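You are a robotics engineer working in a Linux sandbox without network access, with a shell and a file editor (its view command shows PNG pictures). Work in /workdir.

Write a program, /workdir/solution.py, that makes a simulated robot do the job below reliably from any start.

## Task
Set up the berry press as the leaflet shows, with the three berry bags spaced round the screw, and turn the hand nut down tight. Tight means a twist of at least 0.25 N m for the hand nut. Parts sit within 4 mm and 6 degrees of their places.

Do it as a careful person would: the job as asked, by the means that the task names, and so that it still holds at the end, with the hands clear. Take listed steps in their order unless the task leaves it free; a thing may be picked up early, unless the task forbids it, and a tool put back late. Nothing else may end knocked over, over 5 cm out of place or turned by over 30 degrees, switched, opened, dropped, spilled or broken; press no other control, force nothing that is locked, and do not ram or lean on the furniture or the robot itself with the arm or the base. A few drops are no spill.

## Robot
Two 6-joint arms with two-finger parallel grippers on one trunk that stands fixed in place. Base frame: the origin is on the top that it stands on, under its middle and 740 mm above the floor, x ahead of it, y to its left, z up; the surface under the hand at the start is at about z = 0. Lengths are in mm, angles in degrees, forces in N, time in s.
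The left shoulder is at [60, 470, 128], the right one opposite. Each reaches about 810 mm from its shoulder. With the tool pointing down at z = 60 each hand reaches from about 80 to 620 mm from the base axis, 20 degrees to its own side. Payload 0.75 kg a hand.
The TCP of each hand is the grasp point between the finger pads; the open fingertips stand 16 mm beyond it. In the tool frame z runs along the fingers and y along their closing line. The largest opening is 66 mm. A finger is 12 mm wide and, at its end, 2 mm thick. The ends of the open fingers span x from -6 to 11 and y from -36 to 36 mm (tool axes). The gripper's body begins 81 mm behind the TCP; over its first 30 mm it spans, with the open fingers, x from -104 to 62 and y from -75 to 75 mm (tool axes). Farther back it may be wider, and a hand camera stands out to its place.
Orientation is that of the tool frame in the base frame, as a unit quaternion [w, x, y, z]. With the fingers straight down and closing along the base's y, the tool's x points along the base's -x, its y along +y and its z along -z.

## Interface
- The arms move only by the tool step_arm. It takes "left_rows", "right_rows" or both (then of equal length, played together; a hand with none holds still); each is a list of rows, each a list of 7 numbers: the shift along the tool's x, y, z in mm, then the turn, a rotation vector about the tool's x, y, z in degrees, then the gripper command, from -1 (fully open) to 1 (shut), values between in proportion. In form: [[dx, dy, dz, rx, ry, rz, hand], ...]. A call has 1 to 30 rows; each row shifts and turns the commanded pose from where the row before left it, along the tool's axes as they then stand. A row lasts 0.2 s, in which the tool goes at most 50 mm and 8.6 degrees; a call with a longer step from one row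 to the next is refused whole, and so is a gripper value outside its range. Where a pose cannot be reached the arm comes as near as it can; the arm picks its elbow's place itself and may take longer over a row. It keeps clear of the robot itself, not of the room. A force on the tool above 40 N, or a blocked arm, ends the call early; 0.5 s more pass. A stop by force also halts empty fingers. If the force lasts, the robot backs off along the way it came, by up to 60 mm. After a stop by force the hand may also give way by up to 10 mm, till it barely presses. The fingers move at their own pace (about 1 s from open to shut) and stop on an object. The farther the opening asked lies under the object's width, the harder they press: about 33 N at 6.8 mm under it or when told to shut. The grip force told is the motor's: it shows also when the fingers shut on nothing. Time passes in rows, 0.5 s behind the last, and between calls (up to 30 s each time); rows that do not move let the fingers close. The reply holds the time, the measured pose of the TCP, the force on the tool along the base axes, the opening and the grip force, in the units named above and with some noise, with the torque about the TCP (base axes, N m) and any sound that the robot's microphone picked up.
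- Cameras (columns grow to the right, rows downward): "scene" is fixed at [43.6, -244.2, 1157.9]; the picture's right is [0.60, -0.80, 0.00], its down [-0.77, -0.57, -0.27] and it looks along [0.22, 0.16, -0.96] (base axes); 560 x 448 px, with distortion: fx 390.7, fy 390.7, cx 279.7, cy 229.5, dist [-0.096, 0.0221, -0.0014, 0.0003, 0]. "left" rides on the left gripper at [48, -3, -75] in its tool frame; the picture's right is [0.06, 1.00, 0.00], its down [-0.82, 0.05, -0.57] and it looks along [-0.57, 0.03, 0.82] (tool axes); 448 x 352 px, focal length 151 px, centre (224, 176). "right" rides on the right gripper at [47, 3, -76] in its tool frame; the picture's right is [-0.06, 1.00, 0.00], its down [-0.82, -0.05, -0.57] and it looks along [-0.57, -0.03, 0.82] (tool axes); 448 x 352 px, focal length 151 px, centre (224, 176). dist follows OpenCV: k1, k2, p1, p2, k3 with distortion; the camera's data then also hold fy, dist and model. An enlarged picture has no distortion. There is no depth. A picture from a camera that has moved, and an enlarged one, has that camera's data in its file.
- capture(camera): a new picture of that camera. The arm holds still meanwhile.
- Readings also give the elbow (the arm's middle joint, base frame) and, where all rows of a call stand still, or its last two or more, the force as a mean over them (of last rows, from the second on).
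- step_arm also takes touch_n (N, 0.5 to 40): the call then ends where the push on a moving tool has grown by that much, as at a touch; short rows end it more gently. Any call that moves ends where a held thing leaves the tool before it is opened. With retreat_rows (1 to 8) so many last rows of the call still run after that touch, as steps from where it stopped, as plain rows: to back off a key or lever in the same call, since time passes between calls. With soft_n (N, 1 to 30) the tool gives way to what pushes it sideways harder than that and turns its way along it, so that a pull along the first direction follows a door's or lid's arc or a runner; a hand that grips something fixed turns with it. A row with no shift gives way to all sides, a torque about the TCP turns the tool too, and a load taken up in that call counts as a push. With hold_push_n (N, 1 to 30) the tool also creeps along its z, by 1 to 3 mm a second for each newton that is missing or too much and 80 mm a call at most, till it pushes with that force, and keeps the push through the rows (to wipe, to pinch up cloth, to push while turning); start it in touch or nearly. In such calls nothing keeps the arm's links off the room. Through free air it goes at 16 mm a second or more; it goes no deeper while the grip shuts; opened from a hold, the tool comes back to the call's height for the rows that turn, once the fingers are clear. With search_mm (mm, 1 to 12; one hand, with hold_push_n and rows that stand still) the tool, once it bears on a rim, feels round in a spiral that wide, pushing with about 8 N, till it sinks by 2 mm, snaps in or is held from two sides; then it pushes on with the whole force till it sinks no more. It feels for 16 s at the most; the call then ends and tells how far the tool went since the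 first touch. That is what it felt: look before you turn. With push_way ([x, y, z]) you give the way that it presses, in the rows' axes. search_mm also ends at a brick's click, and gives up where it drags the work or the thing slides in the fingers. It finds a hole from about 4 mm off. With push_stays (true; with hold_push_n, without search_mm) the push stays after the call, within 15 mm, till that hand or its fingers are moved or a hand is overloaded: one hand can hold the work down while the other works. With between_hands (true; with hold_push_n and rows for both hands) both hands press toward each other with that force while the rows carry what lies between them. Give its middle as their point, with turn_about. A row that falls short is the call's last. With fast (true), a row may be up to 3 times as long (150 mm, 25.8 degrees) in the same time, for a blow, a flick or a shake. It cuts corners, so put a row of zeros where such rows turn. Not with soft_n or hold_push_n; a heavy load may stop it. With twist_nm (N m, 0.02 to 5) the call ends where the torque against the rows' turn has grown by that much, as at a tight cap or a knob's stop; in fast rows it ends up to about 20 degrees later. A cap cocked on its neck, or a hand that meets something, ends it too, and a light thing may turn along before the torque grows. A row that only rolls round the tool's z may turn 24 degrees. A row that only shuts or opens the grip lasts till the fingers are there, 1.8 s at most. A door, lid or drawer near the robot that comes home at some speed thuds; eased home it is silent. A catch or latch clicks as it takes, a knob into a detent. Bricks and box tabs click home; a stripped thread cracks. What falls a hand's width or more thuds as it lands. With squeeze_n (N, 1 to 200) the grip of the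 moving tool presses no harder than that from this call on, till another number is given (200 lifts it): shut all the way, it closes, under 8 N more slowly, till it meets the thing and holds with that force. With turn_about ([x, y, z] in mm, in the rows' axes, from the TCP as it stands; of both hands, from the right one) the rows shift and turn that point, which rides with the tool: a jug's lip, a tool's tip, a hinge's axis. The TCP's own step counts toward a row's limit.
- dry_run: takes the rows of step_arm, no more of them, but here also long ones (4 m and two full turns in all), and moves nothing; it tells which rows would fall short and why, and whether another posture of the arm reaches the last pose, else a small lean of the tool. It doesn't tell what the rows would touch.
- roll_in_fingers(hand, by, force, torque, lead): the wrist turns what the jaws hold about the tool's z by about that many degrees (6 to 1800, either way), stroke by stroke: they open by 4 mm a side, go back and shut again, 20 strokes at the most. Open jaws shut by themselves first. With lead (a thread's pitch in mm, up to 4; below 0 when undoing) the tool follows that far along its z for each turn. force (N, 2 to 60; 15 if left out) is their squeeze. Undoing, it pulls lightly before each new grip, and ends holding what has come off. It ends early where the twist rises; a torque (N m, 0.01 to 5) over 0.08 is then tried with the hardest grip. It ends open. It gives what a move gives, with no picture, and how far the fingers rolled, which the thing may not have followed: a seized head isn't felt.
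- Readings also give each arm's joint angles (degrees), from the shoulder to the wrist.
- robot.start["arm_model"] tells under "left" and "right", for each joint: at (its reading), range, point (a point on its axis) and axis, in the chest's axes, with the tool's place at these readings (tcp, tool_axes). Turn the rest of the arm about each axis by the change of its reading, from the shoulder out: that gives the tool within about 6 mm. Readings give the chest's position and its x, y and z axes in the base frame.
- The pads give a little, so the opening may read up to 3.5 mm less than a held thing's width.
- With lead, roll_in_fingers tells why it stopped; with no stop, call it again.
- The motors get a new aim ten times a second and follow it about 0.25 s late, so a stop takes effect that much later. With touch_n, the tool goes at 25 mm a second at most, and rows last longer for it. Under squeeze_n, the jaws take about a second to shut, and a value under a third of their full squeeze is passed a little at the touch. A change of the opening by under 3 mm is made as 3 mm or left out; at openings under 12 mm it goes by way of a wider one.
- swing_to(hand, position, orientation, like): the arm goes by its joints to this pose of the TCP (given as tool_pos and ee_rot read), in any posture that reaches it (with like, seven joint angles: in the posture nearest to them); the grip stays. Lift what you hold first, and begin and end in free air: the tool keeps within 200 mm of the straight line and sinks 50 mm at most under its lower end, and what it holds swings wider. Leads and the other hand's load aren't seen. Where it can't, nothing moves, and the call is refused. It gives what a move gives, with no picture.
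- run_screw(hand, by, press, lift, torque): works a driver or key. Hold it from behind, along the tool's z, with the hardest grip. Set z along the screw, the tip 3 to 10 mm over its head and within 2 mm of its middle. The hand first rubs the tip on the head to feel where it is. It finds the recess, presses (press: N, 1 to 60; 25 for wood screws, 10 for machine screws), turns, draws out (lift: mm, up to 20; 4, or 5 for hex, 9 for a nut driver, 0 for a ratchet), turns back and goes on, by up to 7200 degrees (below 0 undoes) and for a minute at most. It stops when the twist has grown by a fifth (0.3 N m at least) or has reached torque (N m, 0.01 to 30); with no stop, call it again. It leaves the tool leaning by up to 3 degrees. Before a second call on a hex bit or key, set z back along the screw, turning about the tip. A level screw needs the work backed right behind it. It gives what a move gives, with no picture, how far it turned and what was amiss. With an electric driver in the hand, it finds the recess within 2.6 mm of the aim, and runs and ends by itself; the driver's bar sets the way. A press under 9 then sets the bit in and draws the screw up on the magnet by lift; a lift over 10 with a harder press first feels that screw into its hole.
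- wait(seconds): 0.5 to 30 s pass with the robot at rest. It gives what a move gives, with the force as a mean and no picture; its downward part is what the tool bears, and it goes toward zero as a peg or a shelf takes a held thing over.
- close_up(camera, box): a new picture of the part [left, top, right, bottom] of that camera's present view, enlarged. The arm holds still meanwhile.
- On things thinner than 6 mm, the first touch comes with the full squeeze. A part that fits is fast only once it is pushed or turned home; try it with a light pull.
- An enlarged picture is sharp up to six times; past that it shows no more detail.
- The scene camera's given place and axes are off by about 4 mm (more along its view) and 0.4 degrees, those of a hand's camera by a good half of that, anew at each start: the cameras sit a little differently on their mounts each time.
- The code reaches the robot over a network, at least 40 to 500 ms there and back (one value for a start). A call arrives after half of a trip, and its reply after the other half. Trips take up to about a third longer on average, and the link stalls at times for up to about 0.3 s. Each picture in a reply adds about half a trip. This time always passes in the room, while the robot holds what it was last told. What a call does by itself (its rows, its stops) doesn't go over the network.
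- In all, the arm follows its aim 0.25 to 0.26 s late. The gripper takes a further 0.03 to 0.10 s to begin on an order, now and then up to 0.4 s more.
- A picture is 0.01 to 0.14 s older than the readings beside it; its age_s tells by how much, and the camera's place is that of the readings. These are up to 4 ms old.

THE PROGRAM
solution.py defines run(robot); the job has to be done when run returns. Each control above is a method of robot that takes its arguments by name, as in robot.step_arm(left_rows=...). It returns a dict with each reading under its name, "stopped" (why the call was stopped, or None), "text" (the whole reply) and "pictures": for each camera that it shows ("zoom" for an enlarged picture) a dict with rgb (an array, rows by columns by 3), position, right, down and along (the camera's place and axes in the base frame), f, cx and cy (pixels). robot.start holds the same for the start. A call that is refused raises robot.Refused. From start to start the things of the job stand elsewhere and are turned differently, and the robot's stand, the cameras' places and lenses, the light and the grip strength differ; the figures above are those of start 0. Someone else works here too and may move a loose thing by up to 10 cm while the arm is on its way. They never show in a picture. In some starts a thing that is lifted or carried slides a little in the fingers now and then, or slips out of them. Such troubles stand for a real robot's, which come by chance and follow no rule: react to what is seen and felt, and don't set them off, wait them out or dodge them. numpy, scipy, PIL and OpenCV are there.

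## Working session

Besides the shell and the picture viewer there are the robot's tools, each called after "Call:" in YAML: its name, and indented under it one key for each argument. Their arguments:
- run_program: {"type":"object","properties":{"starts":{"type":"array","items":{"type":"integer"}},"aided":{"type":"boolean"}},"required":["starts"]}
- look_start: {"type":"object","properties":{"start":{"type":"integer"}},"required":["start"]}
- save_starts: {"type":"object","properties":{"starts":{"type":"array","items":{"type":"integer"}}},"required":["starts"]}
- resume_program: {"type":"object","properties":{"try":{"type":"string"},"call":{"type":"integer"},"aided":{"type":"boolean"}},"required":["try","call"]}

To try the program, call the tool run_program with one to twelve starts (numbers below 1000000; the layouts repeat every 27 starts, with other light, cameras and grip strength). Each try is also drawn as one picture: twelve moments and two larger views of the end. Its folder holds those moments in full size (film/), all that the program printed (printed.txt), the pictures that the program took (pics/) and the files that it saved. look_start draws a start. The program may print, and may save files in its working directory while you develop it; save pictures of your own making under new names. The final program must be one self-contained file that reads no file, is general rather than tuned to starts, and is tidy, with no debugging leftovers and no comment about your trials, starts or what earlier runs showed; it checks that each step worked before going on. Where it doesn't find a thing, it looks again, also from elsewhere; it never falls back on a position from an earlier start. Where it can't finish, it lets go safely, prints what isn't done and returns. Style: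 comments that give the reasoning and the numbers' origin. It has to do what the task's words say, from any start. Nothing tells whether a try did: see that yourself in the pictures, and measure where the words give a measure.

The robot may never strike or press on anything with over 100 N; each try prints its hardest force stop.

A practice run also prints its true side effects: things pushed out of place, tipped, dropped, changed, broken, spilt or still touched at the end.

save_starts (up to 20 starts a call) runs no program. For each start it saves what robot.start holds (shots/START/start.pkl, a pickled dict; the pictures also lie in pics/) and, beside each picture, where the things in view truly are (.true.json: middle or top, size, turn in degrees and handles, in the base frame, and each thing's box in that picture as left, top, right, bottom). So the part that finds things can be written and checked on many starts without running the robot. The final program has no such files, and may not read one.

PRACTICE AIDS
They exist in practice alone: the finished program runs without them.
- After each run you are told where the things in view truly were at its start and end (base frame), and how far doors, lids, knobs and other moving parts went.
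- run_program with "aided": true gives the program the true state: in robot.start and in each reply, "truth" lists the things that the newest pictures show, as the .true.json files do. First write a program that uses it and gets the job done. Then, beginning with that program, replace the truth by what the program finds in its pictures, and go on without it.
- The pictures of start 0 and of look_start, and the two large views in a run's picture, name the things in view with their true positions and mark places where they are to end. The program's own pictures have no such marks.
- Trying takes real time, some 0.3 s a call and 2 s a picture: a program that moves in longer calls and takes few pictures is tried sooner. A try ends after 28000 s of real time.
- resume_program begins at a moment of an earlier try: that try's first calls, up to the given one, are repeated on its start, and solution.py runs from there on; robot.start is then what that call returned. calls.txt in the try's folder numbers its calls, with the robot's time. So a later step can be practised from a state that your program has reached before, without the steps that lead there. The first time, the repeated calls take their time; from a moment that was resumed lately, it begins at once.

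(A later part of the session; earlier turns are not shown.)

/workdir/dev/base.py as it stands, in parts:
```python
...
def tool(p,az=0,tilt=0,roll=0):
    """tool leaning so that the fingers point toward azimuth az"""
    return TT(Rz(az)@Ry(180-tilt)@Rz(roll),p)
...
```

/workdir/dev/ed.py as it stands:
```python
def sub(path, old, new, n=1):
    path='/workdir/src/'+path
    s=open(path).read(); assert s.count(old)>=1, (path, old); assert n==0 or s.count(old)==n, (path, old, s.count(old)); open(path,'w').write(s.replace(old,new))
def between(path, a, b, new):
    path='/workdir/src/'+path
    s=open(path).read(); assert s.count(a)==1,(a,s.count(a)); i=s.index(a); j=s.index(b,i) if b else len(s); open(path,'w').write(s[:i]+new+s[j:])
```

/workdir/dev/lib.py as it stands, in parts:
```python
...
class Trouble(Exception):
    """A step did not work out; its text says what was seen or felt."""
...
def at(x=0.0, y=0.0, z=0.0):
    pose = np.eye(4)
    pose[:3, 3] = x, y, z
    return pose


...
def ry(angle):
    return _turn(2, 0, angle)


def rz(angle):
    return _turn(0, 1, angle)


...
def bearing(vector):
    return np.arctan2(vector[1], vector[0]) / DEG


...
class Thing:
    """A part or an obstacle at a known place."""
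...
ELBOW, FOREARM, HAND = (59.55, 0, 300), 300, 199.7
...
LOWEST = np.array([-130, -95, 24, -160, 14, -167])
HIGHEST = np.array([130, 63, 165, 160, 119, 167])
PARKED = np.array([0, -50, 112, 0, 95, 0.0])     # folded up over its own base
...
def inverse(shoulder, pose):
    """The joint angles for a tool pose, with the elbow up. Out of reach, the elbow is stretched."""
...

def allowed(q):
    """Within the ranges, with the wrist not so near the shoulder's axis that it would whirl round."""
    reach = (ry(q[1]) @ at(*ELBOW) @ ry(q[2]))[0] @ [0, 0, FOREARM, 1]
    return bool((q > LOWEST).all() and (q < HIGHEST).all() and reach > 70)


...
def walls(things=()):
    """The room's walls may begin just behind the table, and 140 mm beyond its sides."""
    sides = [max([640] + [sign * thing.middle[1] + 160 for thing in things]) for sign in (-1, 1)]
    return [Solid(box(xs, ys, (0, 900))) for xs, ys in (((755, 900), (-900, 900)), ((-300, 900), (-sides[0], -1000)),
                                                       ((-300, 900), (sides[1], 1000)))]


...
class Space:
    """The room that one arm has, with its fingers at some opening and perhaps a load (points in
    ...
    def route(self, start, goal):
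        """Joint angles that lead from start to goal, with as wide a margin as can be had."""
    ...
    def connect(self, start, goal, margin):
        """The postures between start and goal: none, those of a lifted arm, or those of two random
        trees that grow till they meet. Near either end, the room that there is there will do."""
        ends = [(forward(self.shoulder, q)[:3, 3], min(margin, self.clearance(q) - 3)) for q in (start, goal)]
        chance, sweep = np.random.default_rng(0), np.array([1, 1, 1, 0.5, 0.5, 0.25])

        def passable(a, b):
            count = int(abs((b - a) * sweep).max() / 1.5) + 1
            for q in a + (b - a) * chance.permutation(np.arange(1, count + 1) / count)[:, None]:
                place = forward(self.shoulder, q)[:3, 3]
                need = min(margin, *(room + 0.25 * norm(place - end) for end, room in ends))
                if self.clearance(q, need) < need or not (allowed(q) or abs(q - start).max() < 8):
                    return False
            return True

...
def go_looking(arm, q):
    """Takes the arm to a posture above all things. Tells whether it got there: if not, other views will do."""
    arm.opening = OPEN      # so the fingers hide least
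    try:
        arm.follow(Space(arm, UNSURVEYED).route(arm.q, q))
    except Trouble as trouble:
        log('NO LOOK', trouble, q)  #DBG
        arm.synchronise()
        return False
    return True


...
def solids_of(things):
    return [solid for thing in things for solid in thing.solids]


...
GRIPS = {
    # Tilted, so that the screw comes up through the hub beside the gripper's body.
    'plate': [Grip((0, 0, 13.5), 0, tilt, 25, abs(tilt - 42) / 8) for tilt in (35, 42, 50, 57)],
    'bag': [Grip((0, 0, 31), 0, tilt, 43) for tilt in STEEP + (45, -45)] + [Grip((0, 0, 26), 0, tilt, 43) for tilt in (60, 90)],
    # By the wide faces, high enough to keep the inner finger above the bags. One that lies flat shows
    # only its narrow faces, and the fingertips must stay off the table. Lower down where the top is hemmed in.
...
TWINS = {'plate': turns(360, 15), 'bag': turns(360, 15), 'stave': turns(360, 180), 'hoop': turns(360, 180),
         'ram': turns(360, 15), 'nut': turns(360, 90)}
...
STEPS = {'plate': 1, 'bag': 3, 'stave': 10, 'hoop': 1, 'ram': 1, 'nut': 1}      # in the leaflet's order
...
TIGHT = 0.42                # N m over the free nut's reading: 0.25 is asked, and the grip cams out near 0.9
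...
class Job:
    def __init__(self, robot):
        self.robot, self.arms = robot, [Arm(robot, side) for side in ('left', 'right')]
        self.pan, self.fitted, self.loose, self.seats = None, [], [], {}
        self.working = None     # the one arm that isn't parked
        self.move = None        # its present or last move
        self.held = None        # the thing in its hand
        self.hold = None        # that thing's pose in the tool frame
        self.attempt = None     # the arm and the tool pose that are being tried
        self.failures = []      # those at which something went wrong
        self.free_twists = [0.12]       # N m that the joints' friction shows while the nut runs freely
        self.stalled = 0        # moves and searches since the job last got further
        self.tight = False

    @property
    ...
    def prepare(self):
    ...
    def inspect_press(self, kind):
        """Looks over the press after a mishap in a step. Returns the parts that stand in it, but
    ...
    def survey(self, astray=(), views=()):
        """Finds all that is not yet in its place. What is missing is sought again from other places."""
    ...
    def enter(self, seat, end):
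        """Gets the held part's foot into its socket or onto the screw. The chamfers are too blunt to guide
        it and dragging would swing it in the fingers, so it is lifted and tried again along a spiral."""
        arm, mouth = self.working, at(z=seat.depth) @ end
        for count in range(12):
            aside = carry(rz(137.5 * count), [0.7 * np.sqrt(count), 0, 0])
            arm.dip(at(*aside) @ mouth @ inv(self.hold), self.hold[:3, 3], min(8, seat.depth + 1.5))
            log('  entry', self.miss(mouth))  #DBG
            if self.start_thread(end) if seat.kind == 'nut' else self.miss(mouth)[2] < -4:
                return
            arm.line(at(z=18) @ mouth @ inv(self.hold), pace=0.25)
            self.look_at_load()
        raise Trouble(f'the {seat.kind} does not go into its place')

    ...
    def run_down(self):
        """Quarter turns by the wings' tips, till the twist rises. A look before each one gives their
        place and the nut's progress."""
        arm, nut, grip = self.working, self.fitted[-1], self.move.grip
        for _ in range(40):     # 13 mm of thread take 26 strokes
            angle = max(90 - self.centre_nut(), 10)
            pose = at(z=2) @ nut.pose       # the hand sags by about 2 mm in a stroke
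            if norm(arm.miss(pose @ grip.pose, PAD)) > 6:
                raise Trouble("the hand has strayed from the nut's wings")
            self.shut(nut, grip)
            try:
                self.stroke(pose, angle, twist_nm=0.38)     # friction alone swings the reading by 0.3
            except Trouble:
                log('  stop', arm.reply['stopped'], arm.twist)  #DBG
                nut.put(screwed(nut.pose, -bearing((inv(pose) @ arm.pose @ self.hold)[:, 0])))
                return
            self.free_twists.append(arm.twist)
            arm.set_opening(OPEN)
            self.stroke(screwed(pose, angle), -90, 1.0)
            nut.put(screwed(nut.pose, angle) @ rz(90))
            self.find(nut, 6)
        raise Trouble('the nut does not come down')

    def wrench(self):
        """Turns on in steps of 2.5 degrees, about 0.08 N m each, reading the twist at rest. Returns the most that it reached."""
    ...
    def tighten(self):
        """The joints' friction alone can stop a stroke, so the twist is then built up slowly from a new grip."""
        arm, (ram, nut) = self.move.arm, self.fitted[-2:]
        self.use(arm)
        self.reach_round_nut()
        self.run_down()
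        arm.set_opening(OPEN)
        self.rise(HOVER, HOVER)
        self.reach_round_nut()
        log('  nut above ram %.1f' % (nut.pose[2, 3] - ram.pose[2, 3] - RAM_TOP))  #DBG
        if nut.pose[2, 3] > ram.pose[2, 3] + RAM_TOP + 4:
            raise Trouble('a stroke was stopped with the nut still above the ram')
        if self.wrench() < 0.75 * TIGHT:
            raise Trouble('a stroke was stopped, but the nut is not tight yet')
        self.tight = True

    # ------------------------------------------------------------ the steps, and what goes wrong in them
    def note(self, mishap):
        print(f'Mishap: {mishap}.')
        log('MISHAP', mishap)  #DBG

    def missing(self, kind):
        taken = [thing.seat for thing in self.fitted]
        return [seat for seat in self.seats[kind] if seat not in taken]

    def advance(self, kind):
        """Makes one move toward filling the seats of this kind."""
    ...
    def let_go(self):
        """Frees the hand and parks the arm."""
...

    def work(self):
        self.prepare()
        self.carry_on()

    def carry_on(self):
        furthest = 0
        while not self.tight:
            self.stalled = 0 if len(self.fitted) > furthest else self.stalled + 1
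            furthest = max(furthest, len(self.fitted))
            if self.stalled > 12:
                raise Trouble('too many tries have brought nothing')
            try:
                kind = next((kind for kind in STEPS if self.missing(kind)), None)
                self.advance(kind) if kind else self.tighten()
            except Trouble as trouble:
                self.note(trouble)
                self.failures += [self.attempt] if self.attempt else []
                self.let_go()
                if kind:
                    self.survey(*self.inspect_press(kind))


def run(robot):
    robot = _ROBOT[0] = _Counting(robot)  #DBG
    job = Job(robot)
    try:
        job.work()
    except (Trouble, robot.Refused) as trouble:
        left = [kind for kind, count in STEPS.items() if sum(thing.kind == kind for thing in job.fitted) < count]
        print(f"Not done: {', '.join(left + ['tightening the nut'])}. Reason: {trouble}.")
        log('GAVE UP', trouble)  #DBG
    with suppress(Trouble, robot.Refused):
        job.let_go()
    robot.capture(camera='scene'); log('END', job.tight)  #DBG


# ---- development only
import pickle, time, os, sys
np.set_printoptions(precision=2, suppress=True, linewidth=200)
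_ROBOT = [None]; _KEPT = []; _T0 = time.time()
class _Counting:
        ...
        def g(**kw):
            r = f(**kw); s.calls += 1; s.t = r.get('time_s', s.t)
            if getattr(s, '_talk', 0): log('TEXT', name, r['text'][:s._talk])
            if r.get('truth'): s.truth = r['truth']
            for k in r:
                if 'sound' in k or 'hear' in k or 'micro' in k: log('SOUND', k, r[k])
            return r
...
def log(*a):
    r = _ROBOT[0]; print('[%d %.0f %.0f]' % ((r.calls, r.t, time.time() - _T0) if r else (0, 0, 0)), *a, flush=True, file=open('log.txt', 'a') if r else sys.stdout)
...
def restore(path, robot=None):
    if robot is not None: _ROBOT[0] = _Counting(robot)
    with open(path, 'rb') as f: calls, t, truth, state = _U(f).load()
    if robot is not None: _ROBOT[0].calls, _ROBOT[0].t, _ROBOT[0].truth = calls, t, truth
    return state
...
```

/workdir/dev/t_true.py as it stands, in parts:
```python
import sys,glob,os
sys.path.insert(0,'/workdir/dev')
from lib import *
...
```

```bash
cd /workdir/runs; awk -F'[][ ]' '$2>=934 && $2<=1075' 053_start39/log.txt | grep -v "miss\|still\|survey\|things" | cut -c1-190 | head -20; ls 053_start39/film; grep -h "hoop" -A14 05[123]_*/log.txt | grep -A1 "seated" | grep found | cut -c1-120
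```

```text
[934 1415 2083]   gap 36.8 32.9 [-0.3   0.46 -5.2 ]
[936 1419 2088] MISHAP the left arm was stopped: stopped in row 4 (left hand): the force on the tool passed its limit at 40 N (the readings are from after the stop); the commanded pose is no
[938 1430 2110] SOUND heard thud
[947 1448 2128]   pan again 0.67 [ 0.09 -0.01  0.29 -0.02  0.1  -0.15]
[953 1455 2141]   in press 0.41 [-19.86   2.36  16.33   0.28   1.29   0.13] 
[1050 1529 2251] MOVE ram [351. -60.  28.] right ([0, 0, 46], 0, 40, 17) 0 4.3 False
[1052 1546 2264]   found 0.95 [-0.13 -0.22 -0.28  0.01 -0.05  0.41] 
[1055 1551 2269]   gap 36.9 33.2 [ 0.43  0.35 -2.27]
[1058 1556 2278]   in hand 0.94 [ 1.31 -0.25 -0.09  0.17 -0.98 -0.11] 
[1060 1557 2280]   in hand 0.96 [ 0.02  0.04 -0.    0.01 -0.02 -0.01] 
[1061 1557 2281]   pan 0.00 0 [0. 0. 0.]
[1069 1574 2307]   entry [  1.52   0.7  -13.32]
[1070 1577 2315]   seated [ 0.32 -0.1  -0.53]
[1073 1579 2319]   found 0.94 [ 0.21  1.07  0.6  -0.05 -0.08 -1.28] 
[1073 1579 2319] CHECKPOINT 16 1073
[1073 1579 2319] MOVE nut [155.   0.  12.] left ([0, 0, 17], 0, 0, 17) 0 0.5 False
00_0s.png
01_41s.png
02_102s.png
03_152s.png
04_275s.png
05_427s.png
06_648s.png
07_1019s.png
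08_1192s.png
09_1412s.png
10_1736s.png
11_1900s.png
[510 624 630]   found 0.76 [ 0.47  3.06 -0.7  -0.05 -0.05 -0.01] T[7 4 1]
[948 1335 1394]   found 0.85 [-1.64  0.25  0.8  -0.02  0.06  1.1 ] T[ 6  4 -1]
[327 575 653]   found 0.78 [-0.23 -2.05  0.94  0.15 -0.04 -0.04] T[5 1 0]
[651 1142 1220]   found 0.93 [ 0.23 -0.47  1.33  0.04 -0.08 -0.2 ] T[ 7  1 -2]
[860 1446 1529]   found 0.88 [ 0.87  1.18 -0.68 -0.07  0.08  0.55] T[5 1 0]
[376 638 739]   found 0.78 [-0.62 -0.26  0.22 -0.03  0.02 -0.79] T[ 4 -1 -1]
[780 1313 1431]   found 0.89 [-1.17 -0.94 -0.   -0.35  0.12  0.48] T[ 4 -1  0]
[172 238 240]   found 0.93 [ 0.39  0.47  0.58  0.02 -0.11  0.01] T[ 1 -1  0]
[316 480 504]   found 0.89 [-0.39 -0.14  0.9  -0.04  0.09 -0.01] T[2 0 0]
[463 678 700]   found 0.75 [ 0.24 -1.73 -0.27  0.07 -0.02 -0.01] T[ 1 -1  0]
[709 1093 1141]   found 0.91 [ 0.49 -0.38  2.11  0.03 -0.31 -0.1 ] T[ 2 -2 -2]
[830 1315 1372]   found 0.94 [ 0.17  0.73 -0.11  0.06  0.19 -0.87] T[ 0 -1  0]
[173 229 242]   found 0.89 [ 0.58  0.62  1.02 -0.09 -0.2   0.01] T[ 4  1 -1]
[337 490 535]   found 0.84 [-0.28  1.92  1.19 -0.03 -0.11  0.03] T[ 4  1 -1]
[467 644 697]   found 0.84 [ 1.52 -0.3   1.02 -0.07 -0.   -0.03] T[ 3  1 -1]
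[1121 1725 2117]   found 0.91 [-0.07 -0.09  1.29  0.01  0.03 -0.03] T[ 4  1 -2]
[1588 2490 3242]   found 0.93 [-0.26 -0.43  2.3   0.05  0.24  0.47] T[ 4  1 -3]
[1879 2931 3883]   found 0.84 [-0.39 -1.05 -0.54  0.04  0.12 -0.24] T[4 1 0]
[319 409 395]   found 0.87 [-0.98  0.09  1.05 -0.07 -0.01 -0.02] T[ 5 -1  0]
[565 829 829]   found 0.92 [ 0.32 -0.7   0.6   0.   -0.03 -0.03] T[ 5 -2 -1]
[828 1281 1281]   found 0.93 [-1.12 -0.04  0.43 -0.11  0.12 -2.64] T[5 0 0]
[467 718 735]   found 0.86 [ 2.92 -1.34  0.79 -0.05 -0.07 -0.01] T[-2 -4 -1]
[773 1294 1429]   found 0.93 [-0.14 -0.4   0.6   0.   -0.03 -0.25] T[-2 -3 -1]
[1044 1790 2004]   found 0.93 [-0.54  0.09  2.    0.04  0.08  0.09] T[-2 -3 -2]
[1206 2099 2332]   found 0.92 [-2.46  0.29 -0.67 -0.08  0.11 -0.34] T[-3 -4  0]
[374 561 732]   found 0.85 [-0.53  0.32  1.76 -0.02  0.25  0.11] T[ 0 -1 -2]
[1632 2280 3148]   found 0.82 [-0.81  1.78 -0.44  0.08  0.17  0.01] T[-1  0  0]
[292 361 380]   found 0.93 [ 0.65 -0.58  0.61 -0.02 -0.15 -0.03] T[3 0 0]
[460 636 772]   found 0.86 [ 1.17 -0.28  0.8  -0.01 -0.07 -0.01] T[2 0 0]
[825 1220 1530]   found 0.89 [ 0.07 -0.24  1.78  0.02 -0.01  0.1 ] T[ 2 -1 -3]
[883 1320 1643]   found 0.84 [ 0.82  1.77 -0.54 -0.13  0.1  -1.1 ] T[ 1 -1  0]
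[172 217 232]   found 0.92 [ 0.87  0.14  0.82  0.02 -0.15 -0.02] T[ 4  0 -1]
[353 494 642]   found 0.87 [ 2.76  2.92 -0.57  1.21 -4.38  0.05] T[4 0 0] tilt 95/91
[656 961 1226]   found 0.90 [ 0.93  0.14  2.16  0.19 -0.05 -0.31] T[ 4  0 -2]
[788 1168 1466]   found 0.84 [-1.26 -0.05 -0.53 -0.13  0.07  0.77] T[3 0 0]
[338 547 666]   found 0.84 [-0.03 -1.47  0.57 -0.2   0.05 -0.03] T[-4  1  0]
[630 1078 1293]   found 0.95 [ 0.79  1.63  0.78  0.12 -0.24 -0.1 ] T[-4  1 -2]
[798 1377 1615]   found 0.95 [ 2.58  0.41 -0.27 -0.19  0.09 -1.77] T[-4  1  0]
[444 586 750]   found 0.76 [ 0.68 -0.78  5.54 -0.08 -0.01 -0.01] T[ 3  1 -5] tilt 180/0
[606 839 1056]   found 0.85 [ 0.83 -1.54  1.55 -0.06  0.2  -0.03] T[ 4  0 -1]
[908 1287 1691]   found 0.82 [ 1.74  0.65 -0.63 -0.19 -0.26 -0.01] T[3 1 1]
[1076 1569 2053]   found 0.94 [0.54 0.52 1.1  0.07 0.04 0.11] T[ 3  2 -2]
[1325 1968 2495]   found 0.88 [ 0.36  0.39 -0.25  0.25  0.06  5.52] T[5 2 0]
[2072 2821 3528]   found 0.89 [ 1.06  0.92  0.08  0.11 -0.1   0.  ] T[4 1 0]
[172 236 317]   found 0.90 [ 0.06  0.76  1.62  0.02 -0.17  0.  ] T[ 5  0 -1]
[344 520 741]   found 0.64 [-1.22  1.07  1.16  0.21 -0.11 -0.07] T[5 0 0]
[886 1441 1926]   found 0.83 [-1.51  0.85  0.22  0.22  0.01 -0.05] T[ 4 -1  0] yaw -0.2
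[179 276 429]   found 0.93 [ 0.46  0.58  0.81 -0.02 -0.13  0.03] T[ 0  2 -1]
[370 574 959]   found 0.90 [ 0.65  1.37  0.84  0.11 -0.04 -0.29] T[ 0  0 -2]
[556 859 1397]   found 0.82 [ 2.72 -1.36 -2.28  0.55 -2.41  0.03] T[1 2 1] tilt 87/93
[905 1365 2025]   found 0.78 [ 1.21 -1.85 -0.48 -0.02  0.15 -0.38] T[0 0 0] yaw 0.4
[928 1405 2073]   found 0.84 [-0.95  0.5  -0.39  0.09  0.09 -0.91] T[0 1 0] yaw 0.0
[354 594 942]   found 0.91 [-0.57 -0.74  1.19  0.03 -0.01  4.33] T[ 5  2 -1]
[319 420 563]   found 0.89 [-1.3   0.73  1.25 -0.02  0.07  2.95] T[-2 -5 -1]
[1126 1739 2369]   found 0.85 [ 2.98 -0.9   0.08  0.24  0.17 -0.27] T[-2 -3 -1] yaw -0.4
[1148 1770 2411]   found 0.90 [-0.72  1.   -0.06 -0.12  0.15  0.5 ] T[-2 -3  0] yaw -0.2
[456 651 993]   found 0.76 [ 0.51  1.98 -0.55 -0.01  0.   -0.  ] T[2 0 1]
[337 445 589]   found 0.88 [-0.64  1.18  2.35  0.01  0.42  4.83] T[ 1  6 -2]
[629 921 1222]   found 0.92 [-0.52 -0.43  1.24  0.03  0.14 -0.01] T[ 0  5 -2]
[746 1100 1448]   found 0.85 [-0.25 -0.84 -0.31 -0.16  0.13  0.39] T[0 5 0] yaw 0.5
```

```bash
cd /workdir/dev && cat > t_i.py <<'EOF'
from lib import *
job=restore('../runs/053_start40/ck_09.pkl'); arm=job.arms[0]
th=min((t for t in job.loose if t.kind=='stave'),key=lambda t:norm(t.middle-[489,171,55]))
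grip=[g for g in GRIPS['stave'] if g.name[1:3]==(90,0)][0]
for tw in TWINS['stave']:
  for tilt in (-6,-3,0,3,6):
    pose=at(456.8,136.8,96.2)@rz(bearing(th.pose[:,0]))@tw; tool=pose@grip.pose@ry(tilt)
    q=inverse(arm.shoulder,at(z=55)@tool); t=Thing('stave',tool@inv(grip.pose)); things=[x for x in job.things if x is not th]+[t]
    try: r=len(Space(arm,solids_of(things)+walls(things),37).route(q,PARKED))
    except Trouble as e: r=e
    print(tilt,q.round(),allowed(q),r)
EOF
time python3 t_i.py
cd /workdir && python3 - <<'EOF'
import sys; sys.path.insert(0,'/workdir/dev')
from ed import *
sub('d_arm.py', '''def allowed(q):
    """Within the ranges, with the wrist not so near the shoulder's axis that it would whirl round."""
    reach = (ry(q[1]) @ at(*ELBOW) @ ry(q[2]))[0] @ [0, 0, FOREARM, 1]
    return bool((q > LOWEST).all() and (q < HIGHEST).all() and reach > 70)
''', '''def allowed(q, lowest=LOWEST, highest=HIGHEST):
    """Within the ranges, with the wrist not so near the shoulder's axis that it would whirl round."""
    reach = (ry(q[1]) @ at(*ELBOW) @ ry(q[2]))[0] @ [0, 0, FOREARM, 1]
    return bool((q > lowest).all() and (q < highest).all() and reach > 70)
''')
sub('e_world.py', '''        chance, sweep = np.random''', '''        ranges = np.minimum(LOWEST, start - 1), np.maximum(HIGHEST, start + 1)      # a lift may have stretched the arm
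        chance, sweep = np.random''')
sub('e_world.py', "not (allowed(q) or abs(q - start)", "not (allowed(q, *ranges) or abs(q - start)")
sub('f_calib.py', """    except Trouble as trouble:
        log('NO LOOK', trouble, q)  #DBG""", """    except Trouble:
        log('NO LOOK', sys.exc_info()[1], q)  #DBG""")
sub('i_job.py', "min(8, seat.depth + 1.5))", "min(8, seat.depth))")
sub('i_job.py', "        self.tight = False\n", "        self.twist = None       # N m with which the nut has been tightened\n")
sub('i_job.py', """        if self.wrench() < 0.75 * TIGHT:
            raise Trouble('a stroke was stopped, but the nut is not tight yet')
        self.tight = True
""", """        twist = self.wrench()
        if twist < 0.75 * TIGHT:
            raise Trouble('a stroke was stopped, but the nut is not tight yet')
        self.twist = twist
""")
between('i_job.py', "    def work(self):", None, '''    def work(self):
        """Goes through the leaflet's steps. After a mishap the hand is freed, and all is looked at anew."""
        furthest, kind, upset = 0, None, False
        while not self.twist:
            self.stalled = 0 if len(self.fitted) > furthest else self.stalled + 1
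            furthest = max(furthest, len(self.fitted))
            if self.stalled > 12:
                raise Trouble('too many tries have brought nothing')
            try:
                if upset:
                    self.let_go()
                if upset and kind:
                    self.survey(*self.inspect_press(kind))
                kind, upset = next((kind for kind in STEPS if self.missing(kind)), None), False
                if kind:
                    self.advance(kind)
                else:
                    self.tighten()
            except Trouble as trouble:
                self.note(trouble)
                self.failures += [self.attempt] if self.attempt else []
                self.attempt, upset = None, True


def run(robot):
    robot = _ROBOT[0] = _Counting(robot)  #DBG
    job = Job(robot)
    try:
        job.prepare()
        job.work()
        print(f'Done: all parts were seen in their places, and the nut was tightened with {job.twist:.2f} N m.')
    except (Trouble, robot.Refused) as trouble:
        left = [kind for kind, count in STEPS.items() if sum(thing.kind == kind for thing in job.fitted) < count]
        print(f"Not done: {', '.join(left + ['tightening the nut'])}. Reason: {trouble}.")
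        log('GAVE UP', trouble)  #DBG
    with suppress(Trouble, robot.Refused):
        job.let_go()
    robot.capture(camera='scene'); log('END', job.twist)  #DBG
''')
s=open('/workdir/dev/x_slip.py').read().replace("        job.work()","        job.prepare(); job.work()").replace("job.tight","job.twist"); open('/workdir/dev/x_slip.py','w').write(s)
EOF
./build.sh dev/x_none.py; cd dev; echo after; time python3 t_i.py; cat mk.sh
```

```text
-6 [-39.  35.  36.  -4. 104.  35.] True 2
-3 [-40.  39.  28.  -2. 110.  35.] True 1
0 [-40.  48.  11.   0. 121.  35.] False no free way for the arm
3 [-41.  48.  11.   2. 123.  36.] False no free way for the arm
6 [-41.  49.  11.   4. 125.  36.] False no free way for the arm
-6 [ -41.   49.   11.    4.  125. -143.] False no free way for the arm
-3 [ -41.   48.   11.    2.  123. -144.] False no free way for the arm
0 [ -40.   42.   23.    0.  115. -144.] False 1
3 [ -39.   37.   32.   -2.  108. -144.] True 2
6 [ -38.   33.   39.   -4.  103. -144.] True 2
2089 solution.py
after
-6 [-39.  35.  36.  -4. 104.  35.] True 2
-3 [-40.  39.  28.  -2. 110.  35.] True 1
0 [-40.  48.  11.   0. 121.  35.] False 1
3 [-41.  48.  11.   2. 123.  36.] False 1
6 [-41.  49.  11.   4. 125.  36.] False 1
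-6 [ -41.   49.   11.    4.  125. -143.] False 1
-3 [ -41.   48.   11.    2.  123. -144.] False 1
0 [ -40.   42.   23.    0.  115. -144.] False 1
3 [ -39.   37.   32.   -2.  108. -144.] True 2
6 [ -38.   33.   39.   -4.  103. -144.] True 2
#!/bin/bash
# mk.sh RUN CK 'code' : builds a solution that resumes from a checkpoint
cd /workdir
cat > dev/x_tmp.py <<EOF


def run(robot):
    job = restore('/workdir/runs/$1/ck_$2.pkl', robot); robot = _ROBOT[0]
    for k, v in dict(seats={}, held=None, stalled=0, free_twists=[0.12]).items(): job.__dict__.setdefault(k, v)
    for t in job.things: t.shape = SHAPES[t.kind]; t.__dict__.setdefault('seat', None); t.__dict__.setdefault('passing', False)
    for a in job.arms: a.__dict__.setdefault('commanded', forward(SHOULDER[a.side], a.aim))
    $3
EOF
./build.sh dev/x_tmp.py; grep "CHECKPOINT $2" runs/$1/log.txt
real	0m21.499s
user	0m21.251s
sys	0m0.106s

real	0m0.750s
user	0m0.814s
sys	0m0.088s
```

```bash
cd /workdir && python3 - <<'EOF'
import sys; sys.path.insert(0,'/workdir/dev')
from ed import *
sub('i_job.py', """            except Trouble as trouble:
                self.note(trouble)
                self.failures""", """            except (Trouble, self.robot.Refused) as trouble:
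                self.note(trouble)
                self.failures""")
EOF
./build.sh dev/x_none.py && ./build.sh final && cp -r src dev/src_054 && cp solution.py dev/final_054.py
python3 -m pyflakes solution.py 2>&1 | head
grep -nE "\b(log|keep|checkpoint|true_miss|_ROBOT|_Counting|open|pickle|truth|sys|time)\b *[\(\.\[]" solution.py
python3 - <<'EOF'
import ast,builtins,re,symtable
src=open('/workdir/solution.py').read(); tree=ast.parse(src)
top=symtable.symtable(src,'s','exec'); defined={s.get_name() for s in top.get_symbols() if s.is_assigned() or s.is_imported()}
def walk(t):
    for s in t.get_symbols():
        if s.is_global() and s.is_referenced() and s.get_name() not in defined and not hasattr(builtins,s.get_name()): print('undefined',t.get_name(),s.get_name())
        if t.get_type()=='function' and s.is_local() and not s.is_referenced() and s.get_name() not in('_','self') and not any(s.get_name() in [x.get_name() for x in c.get_symbols()] for c in t.get_children()): print('unused local',t.get_name(),s.get_name())
    for c in t.get_children(): walk(c)
walk(top)
names=set(defined)|{n.name for n in ast.walk(tree) if isinstance(n,ast.FunctionDef)}|{n.attr for n in ast.walk(tree) if isinstance(n,ast.Attribute) and isinstance(n.ctx,ast.Store)}
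print('used once:',[n for n in names if len(re.findall(r'\b%s\b'%n,src))<2])
print('max line',max(map(len,src.splitlines())), 'lines',len(src.splitlines()))
EOF
grep -niE "#.*(trial|earlier run|start [0-9]|debug|todo|practice)" solution.py; tail -45 solution.py
```

```text
2089 solution.py
1988 solution.py
python3.13: No module named pyflakes
466:    return np.clip((np.log(red / green) - 1.0 * np.log(green / blue).clip(min=0) - 0.3) / 0.3, 0, 1)
471:    red, green, blue = np.moveaxis(np.log(rgb + 4.0), -1, 0)
478:    red, green, blue = np.moveaxis(np.log(rgb + 4.0), -1, 0)
unused local tint colour
unused local tint weight
unused local finger_points gap
unused local finger_points side
unused local finger_points low
unused local finger_points high
unused local finger_points inner
unused local finger_points outer
unused local genexpr .0
unused local finger_solids gap
unused local gripper_balls gap
unused local gripper_balls levels
unused local genexpr .0
unused local genexpr .0
unused local genexpr .0
unused local locate_in_views reach
unused local genexpr .0
unused local genexpr .0
unused local locate_held spread
unused local straight shoulder
unused local send start
unused local send goal
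unused local genexpr .0
unused local follow stops
unused local octagon width
unused local walls things
unused local walls sign
unused local connect lifted
unused local genexpr .0
unused local genexpr .0
unused local misses back
unused local match_pan away
unused local match_pan start
unused local genexpr .0
unused local genexpr .0
unused local __init__ total
unused local genexpr .0
unused local genexpr .0
unused local genexpr .0
unused local turns attitude
unused local possible points
unused local genexpr .0
unused local free_edges solids
unused local free_edges column
unused local genexpr .0
unused local genexpr .0
unused local genexpr .0
unused local genexpr .0
unused local genexpr .0
unused local identify volume
unused local genexpr .0
unused local genexpr .0
unused local genexpr .0
unused local genexpr .0
unused local _easiest shifts
unused local genexpr .0
unused local genexpr .0
unused local genexpr .0
unused local genexpr .0
unused local genexpr .0
unused local choose kind
unused local genexpr .0
unused local genexpr .0
unused local genexpr .0
unused local genexpr .0
unused local genexpr .0
unused local genexpr .0
unused local genexpr .0
unused local genexpr .0
unused local genexpr .0
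unused local stroke pose
unused local missing taken
unused local genexpr .0
unused local genexpr .0
used once: []
max line 147 lines 1988
                    self.set_aside()
            self.held = None
        if self.move and arm is self.move.arm:
            with suppress(Trouble):
                arm.set_opening(max(arm.opening, min(arm.gap + 10, OPEN)))
                self.rise(HOVER if arm.pose[2, 3] < 200 else 0, 100)
        if arm:
            arm.synchronise()
            self.use(None)

    def work(self):
        """Goes through the leaflet's steps. After a mishap the hand is freed, and all is looked at anew."""
        furthest, kind, upset = 0, None, False
        while not self.twist:
            self.stalled = 0 if len(self.fitted) > furthest else self.stalled + 1
            furthest = max(furthest, len(self.fitted))
            if self.stalled > 12:
                raise Trouble('too many tries have brought nothing')
            try:
                if upset:
                    self.let_go()
                if upset and kind:
                    self.survey(*self.inspect_press(kind))
                kind, upset = next((kind for kind in STEPS if self.missing(kind)), None), False
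                if kind:
                    self.advance(kind)
                else:
                    self.tighten()
            except (Trouble, self.robot.Refused) as trouble:
                self.note(trouble)
                self.failures += [self.attempt] if self.attempt else []
                self.attempt, upset = None, True


def run(robot):
    job = Job(robot)
    try:
        job.prepare()
        job.work()
        print(f'Done: all parts were seen in their places, and the nut was tightened with {job.twist:.2f} N m.')
    except (Trouble, robot.Refused) as trouble:
        left = [kind for kind, count in STEPS.items() if sum(thing.kind == kind for thing in job.fitted) < count]
        print(f"Not done: {', '.join(left + ['tightening the nut'])}. Reason: {trouble}.")
    with suppress(Trouble, robot.Refused):
        job.let_go()
```

```bash
cd /workdir && sed -i 's/ - 1.0 \* np.log(green/ - np.log(green/' src/c_vision.py && ./build.sh final && rm -rf dev/src_054 && cp -r src dev/src_054 && cp solution.py dev/final_054.py && python3 -c "import solution"
```

```text
1988 solution.py
```

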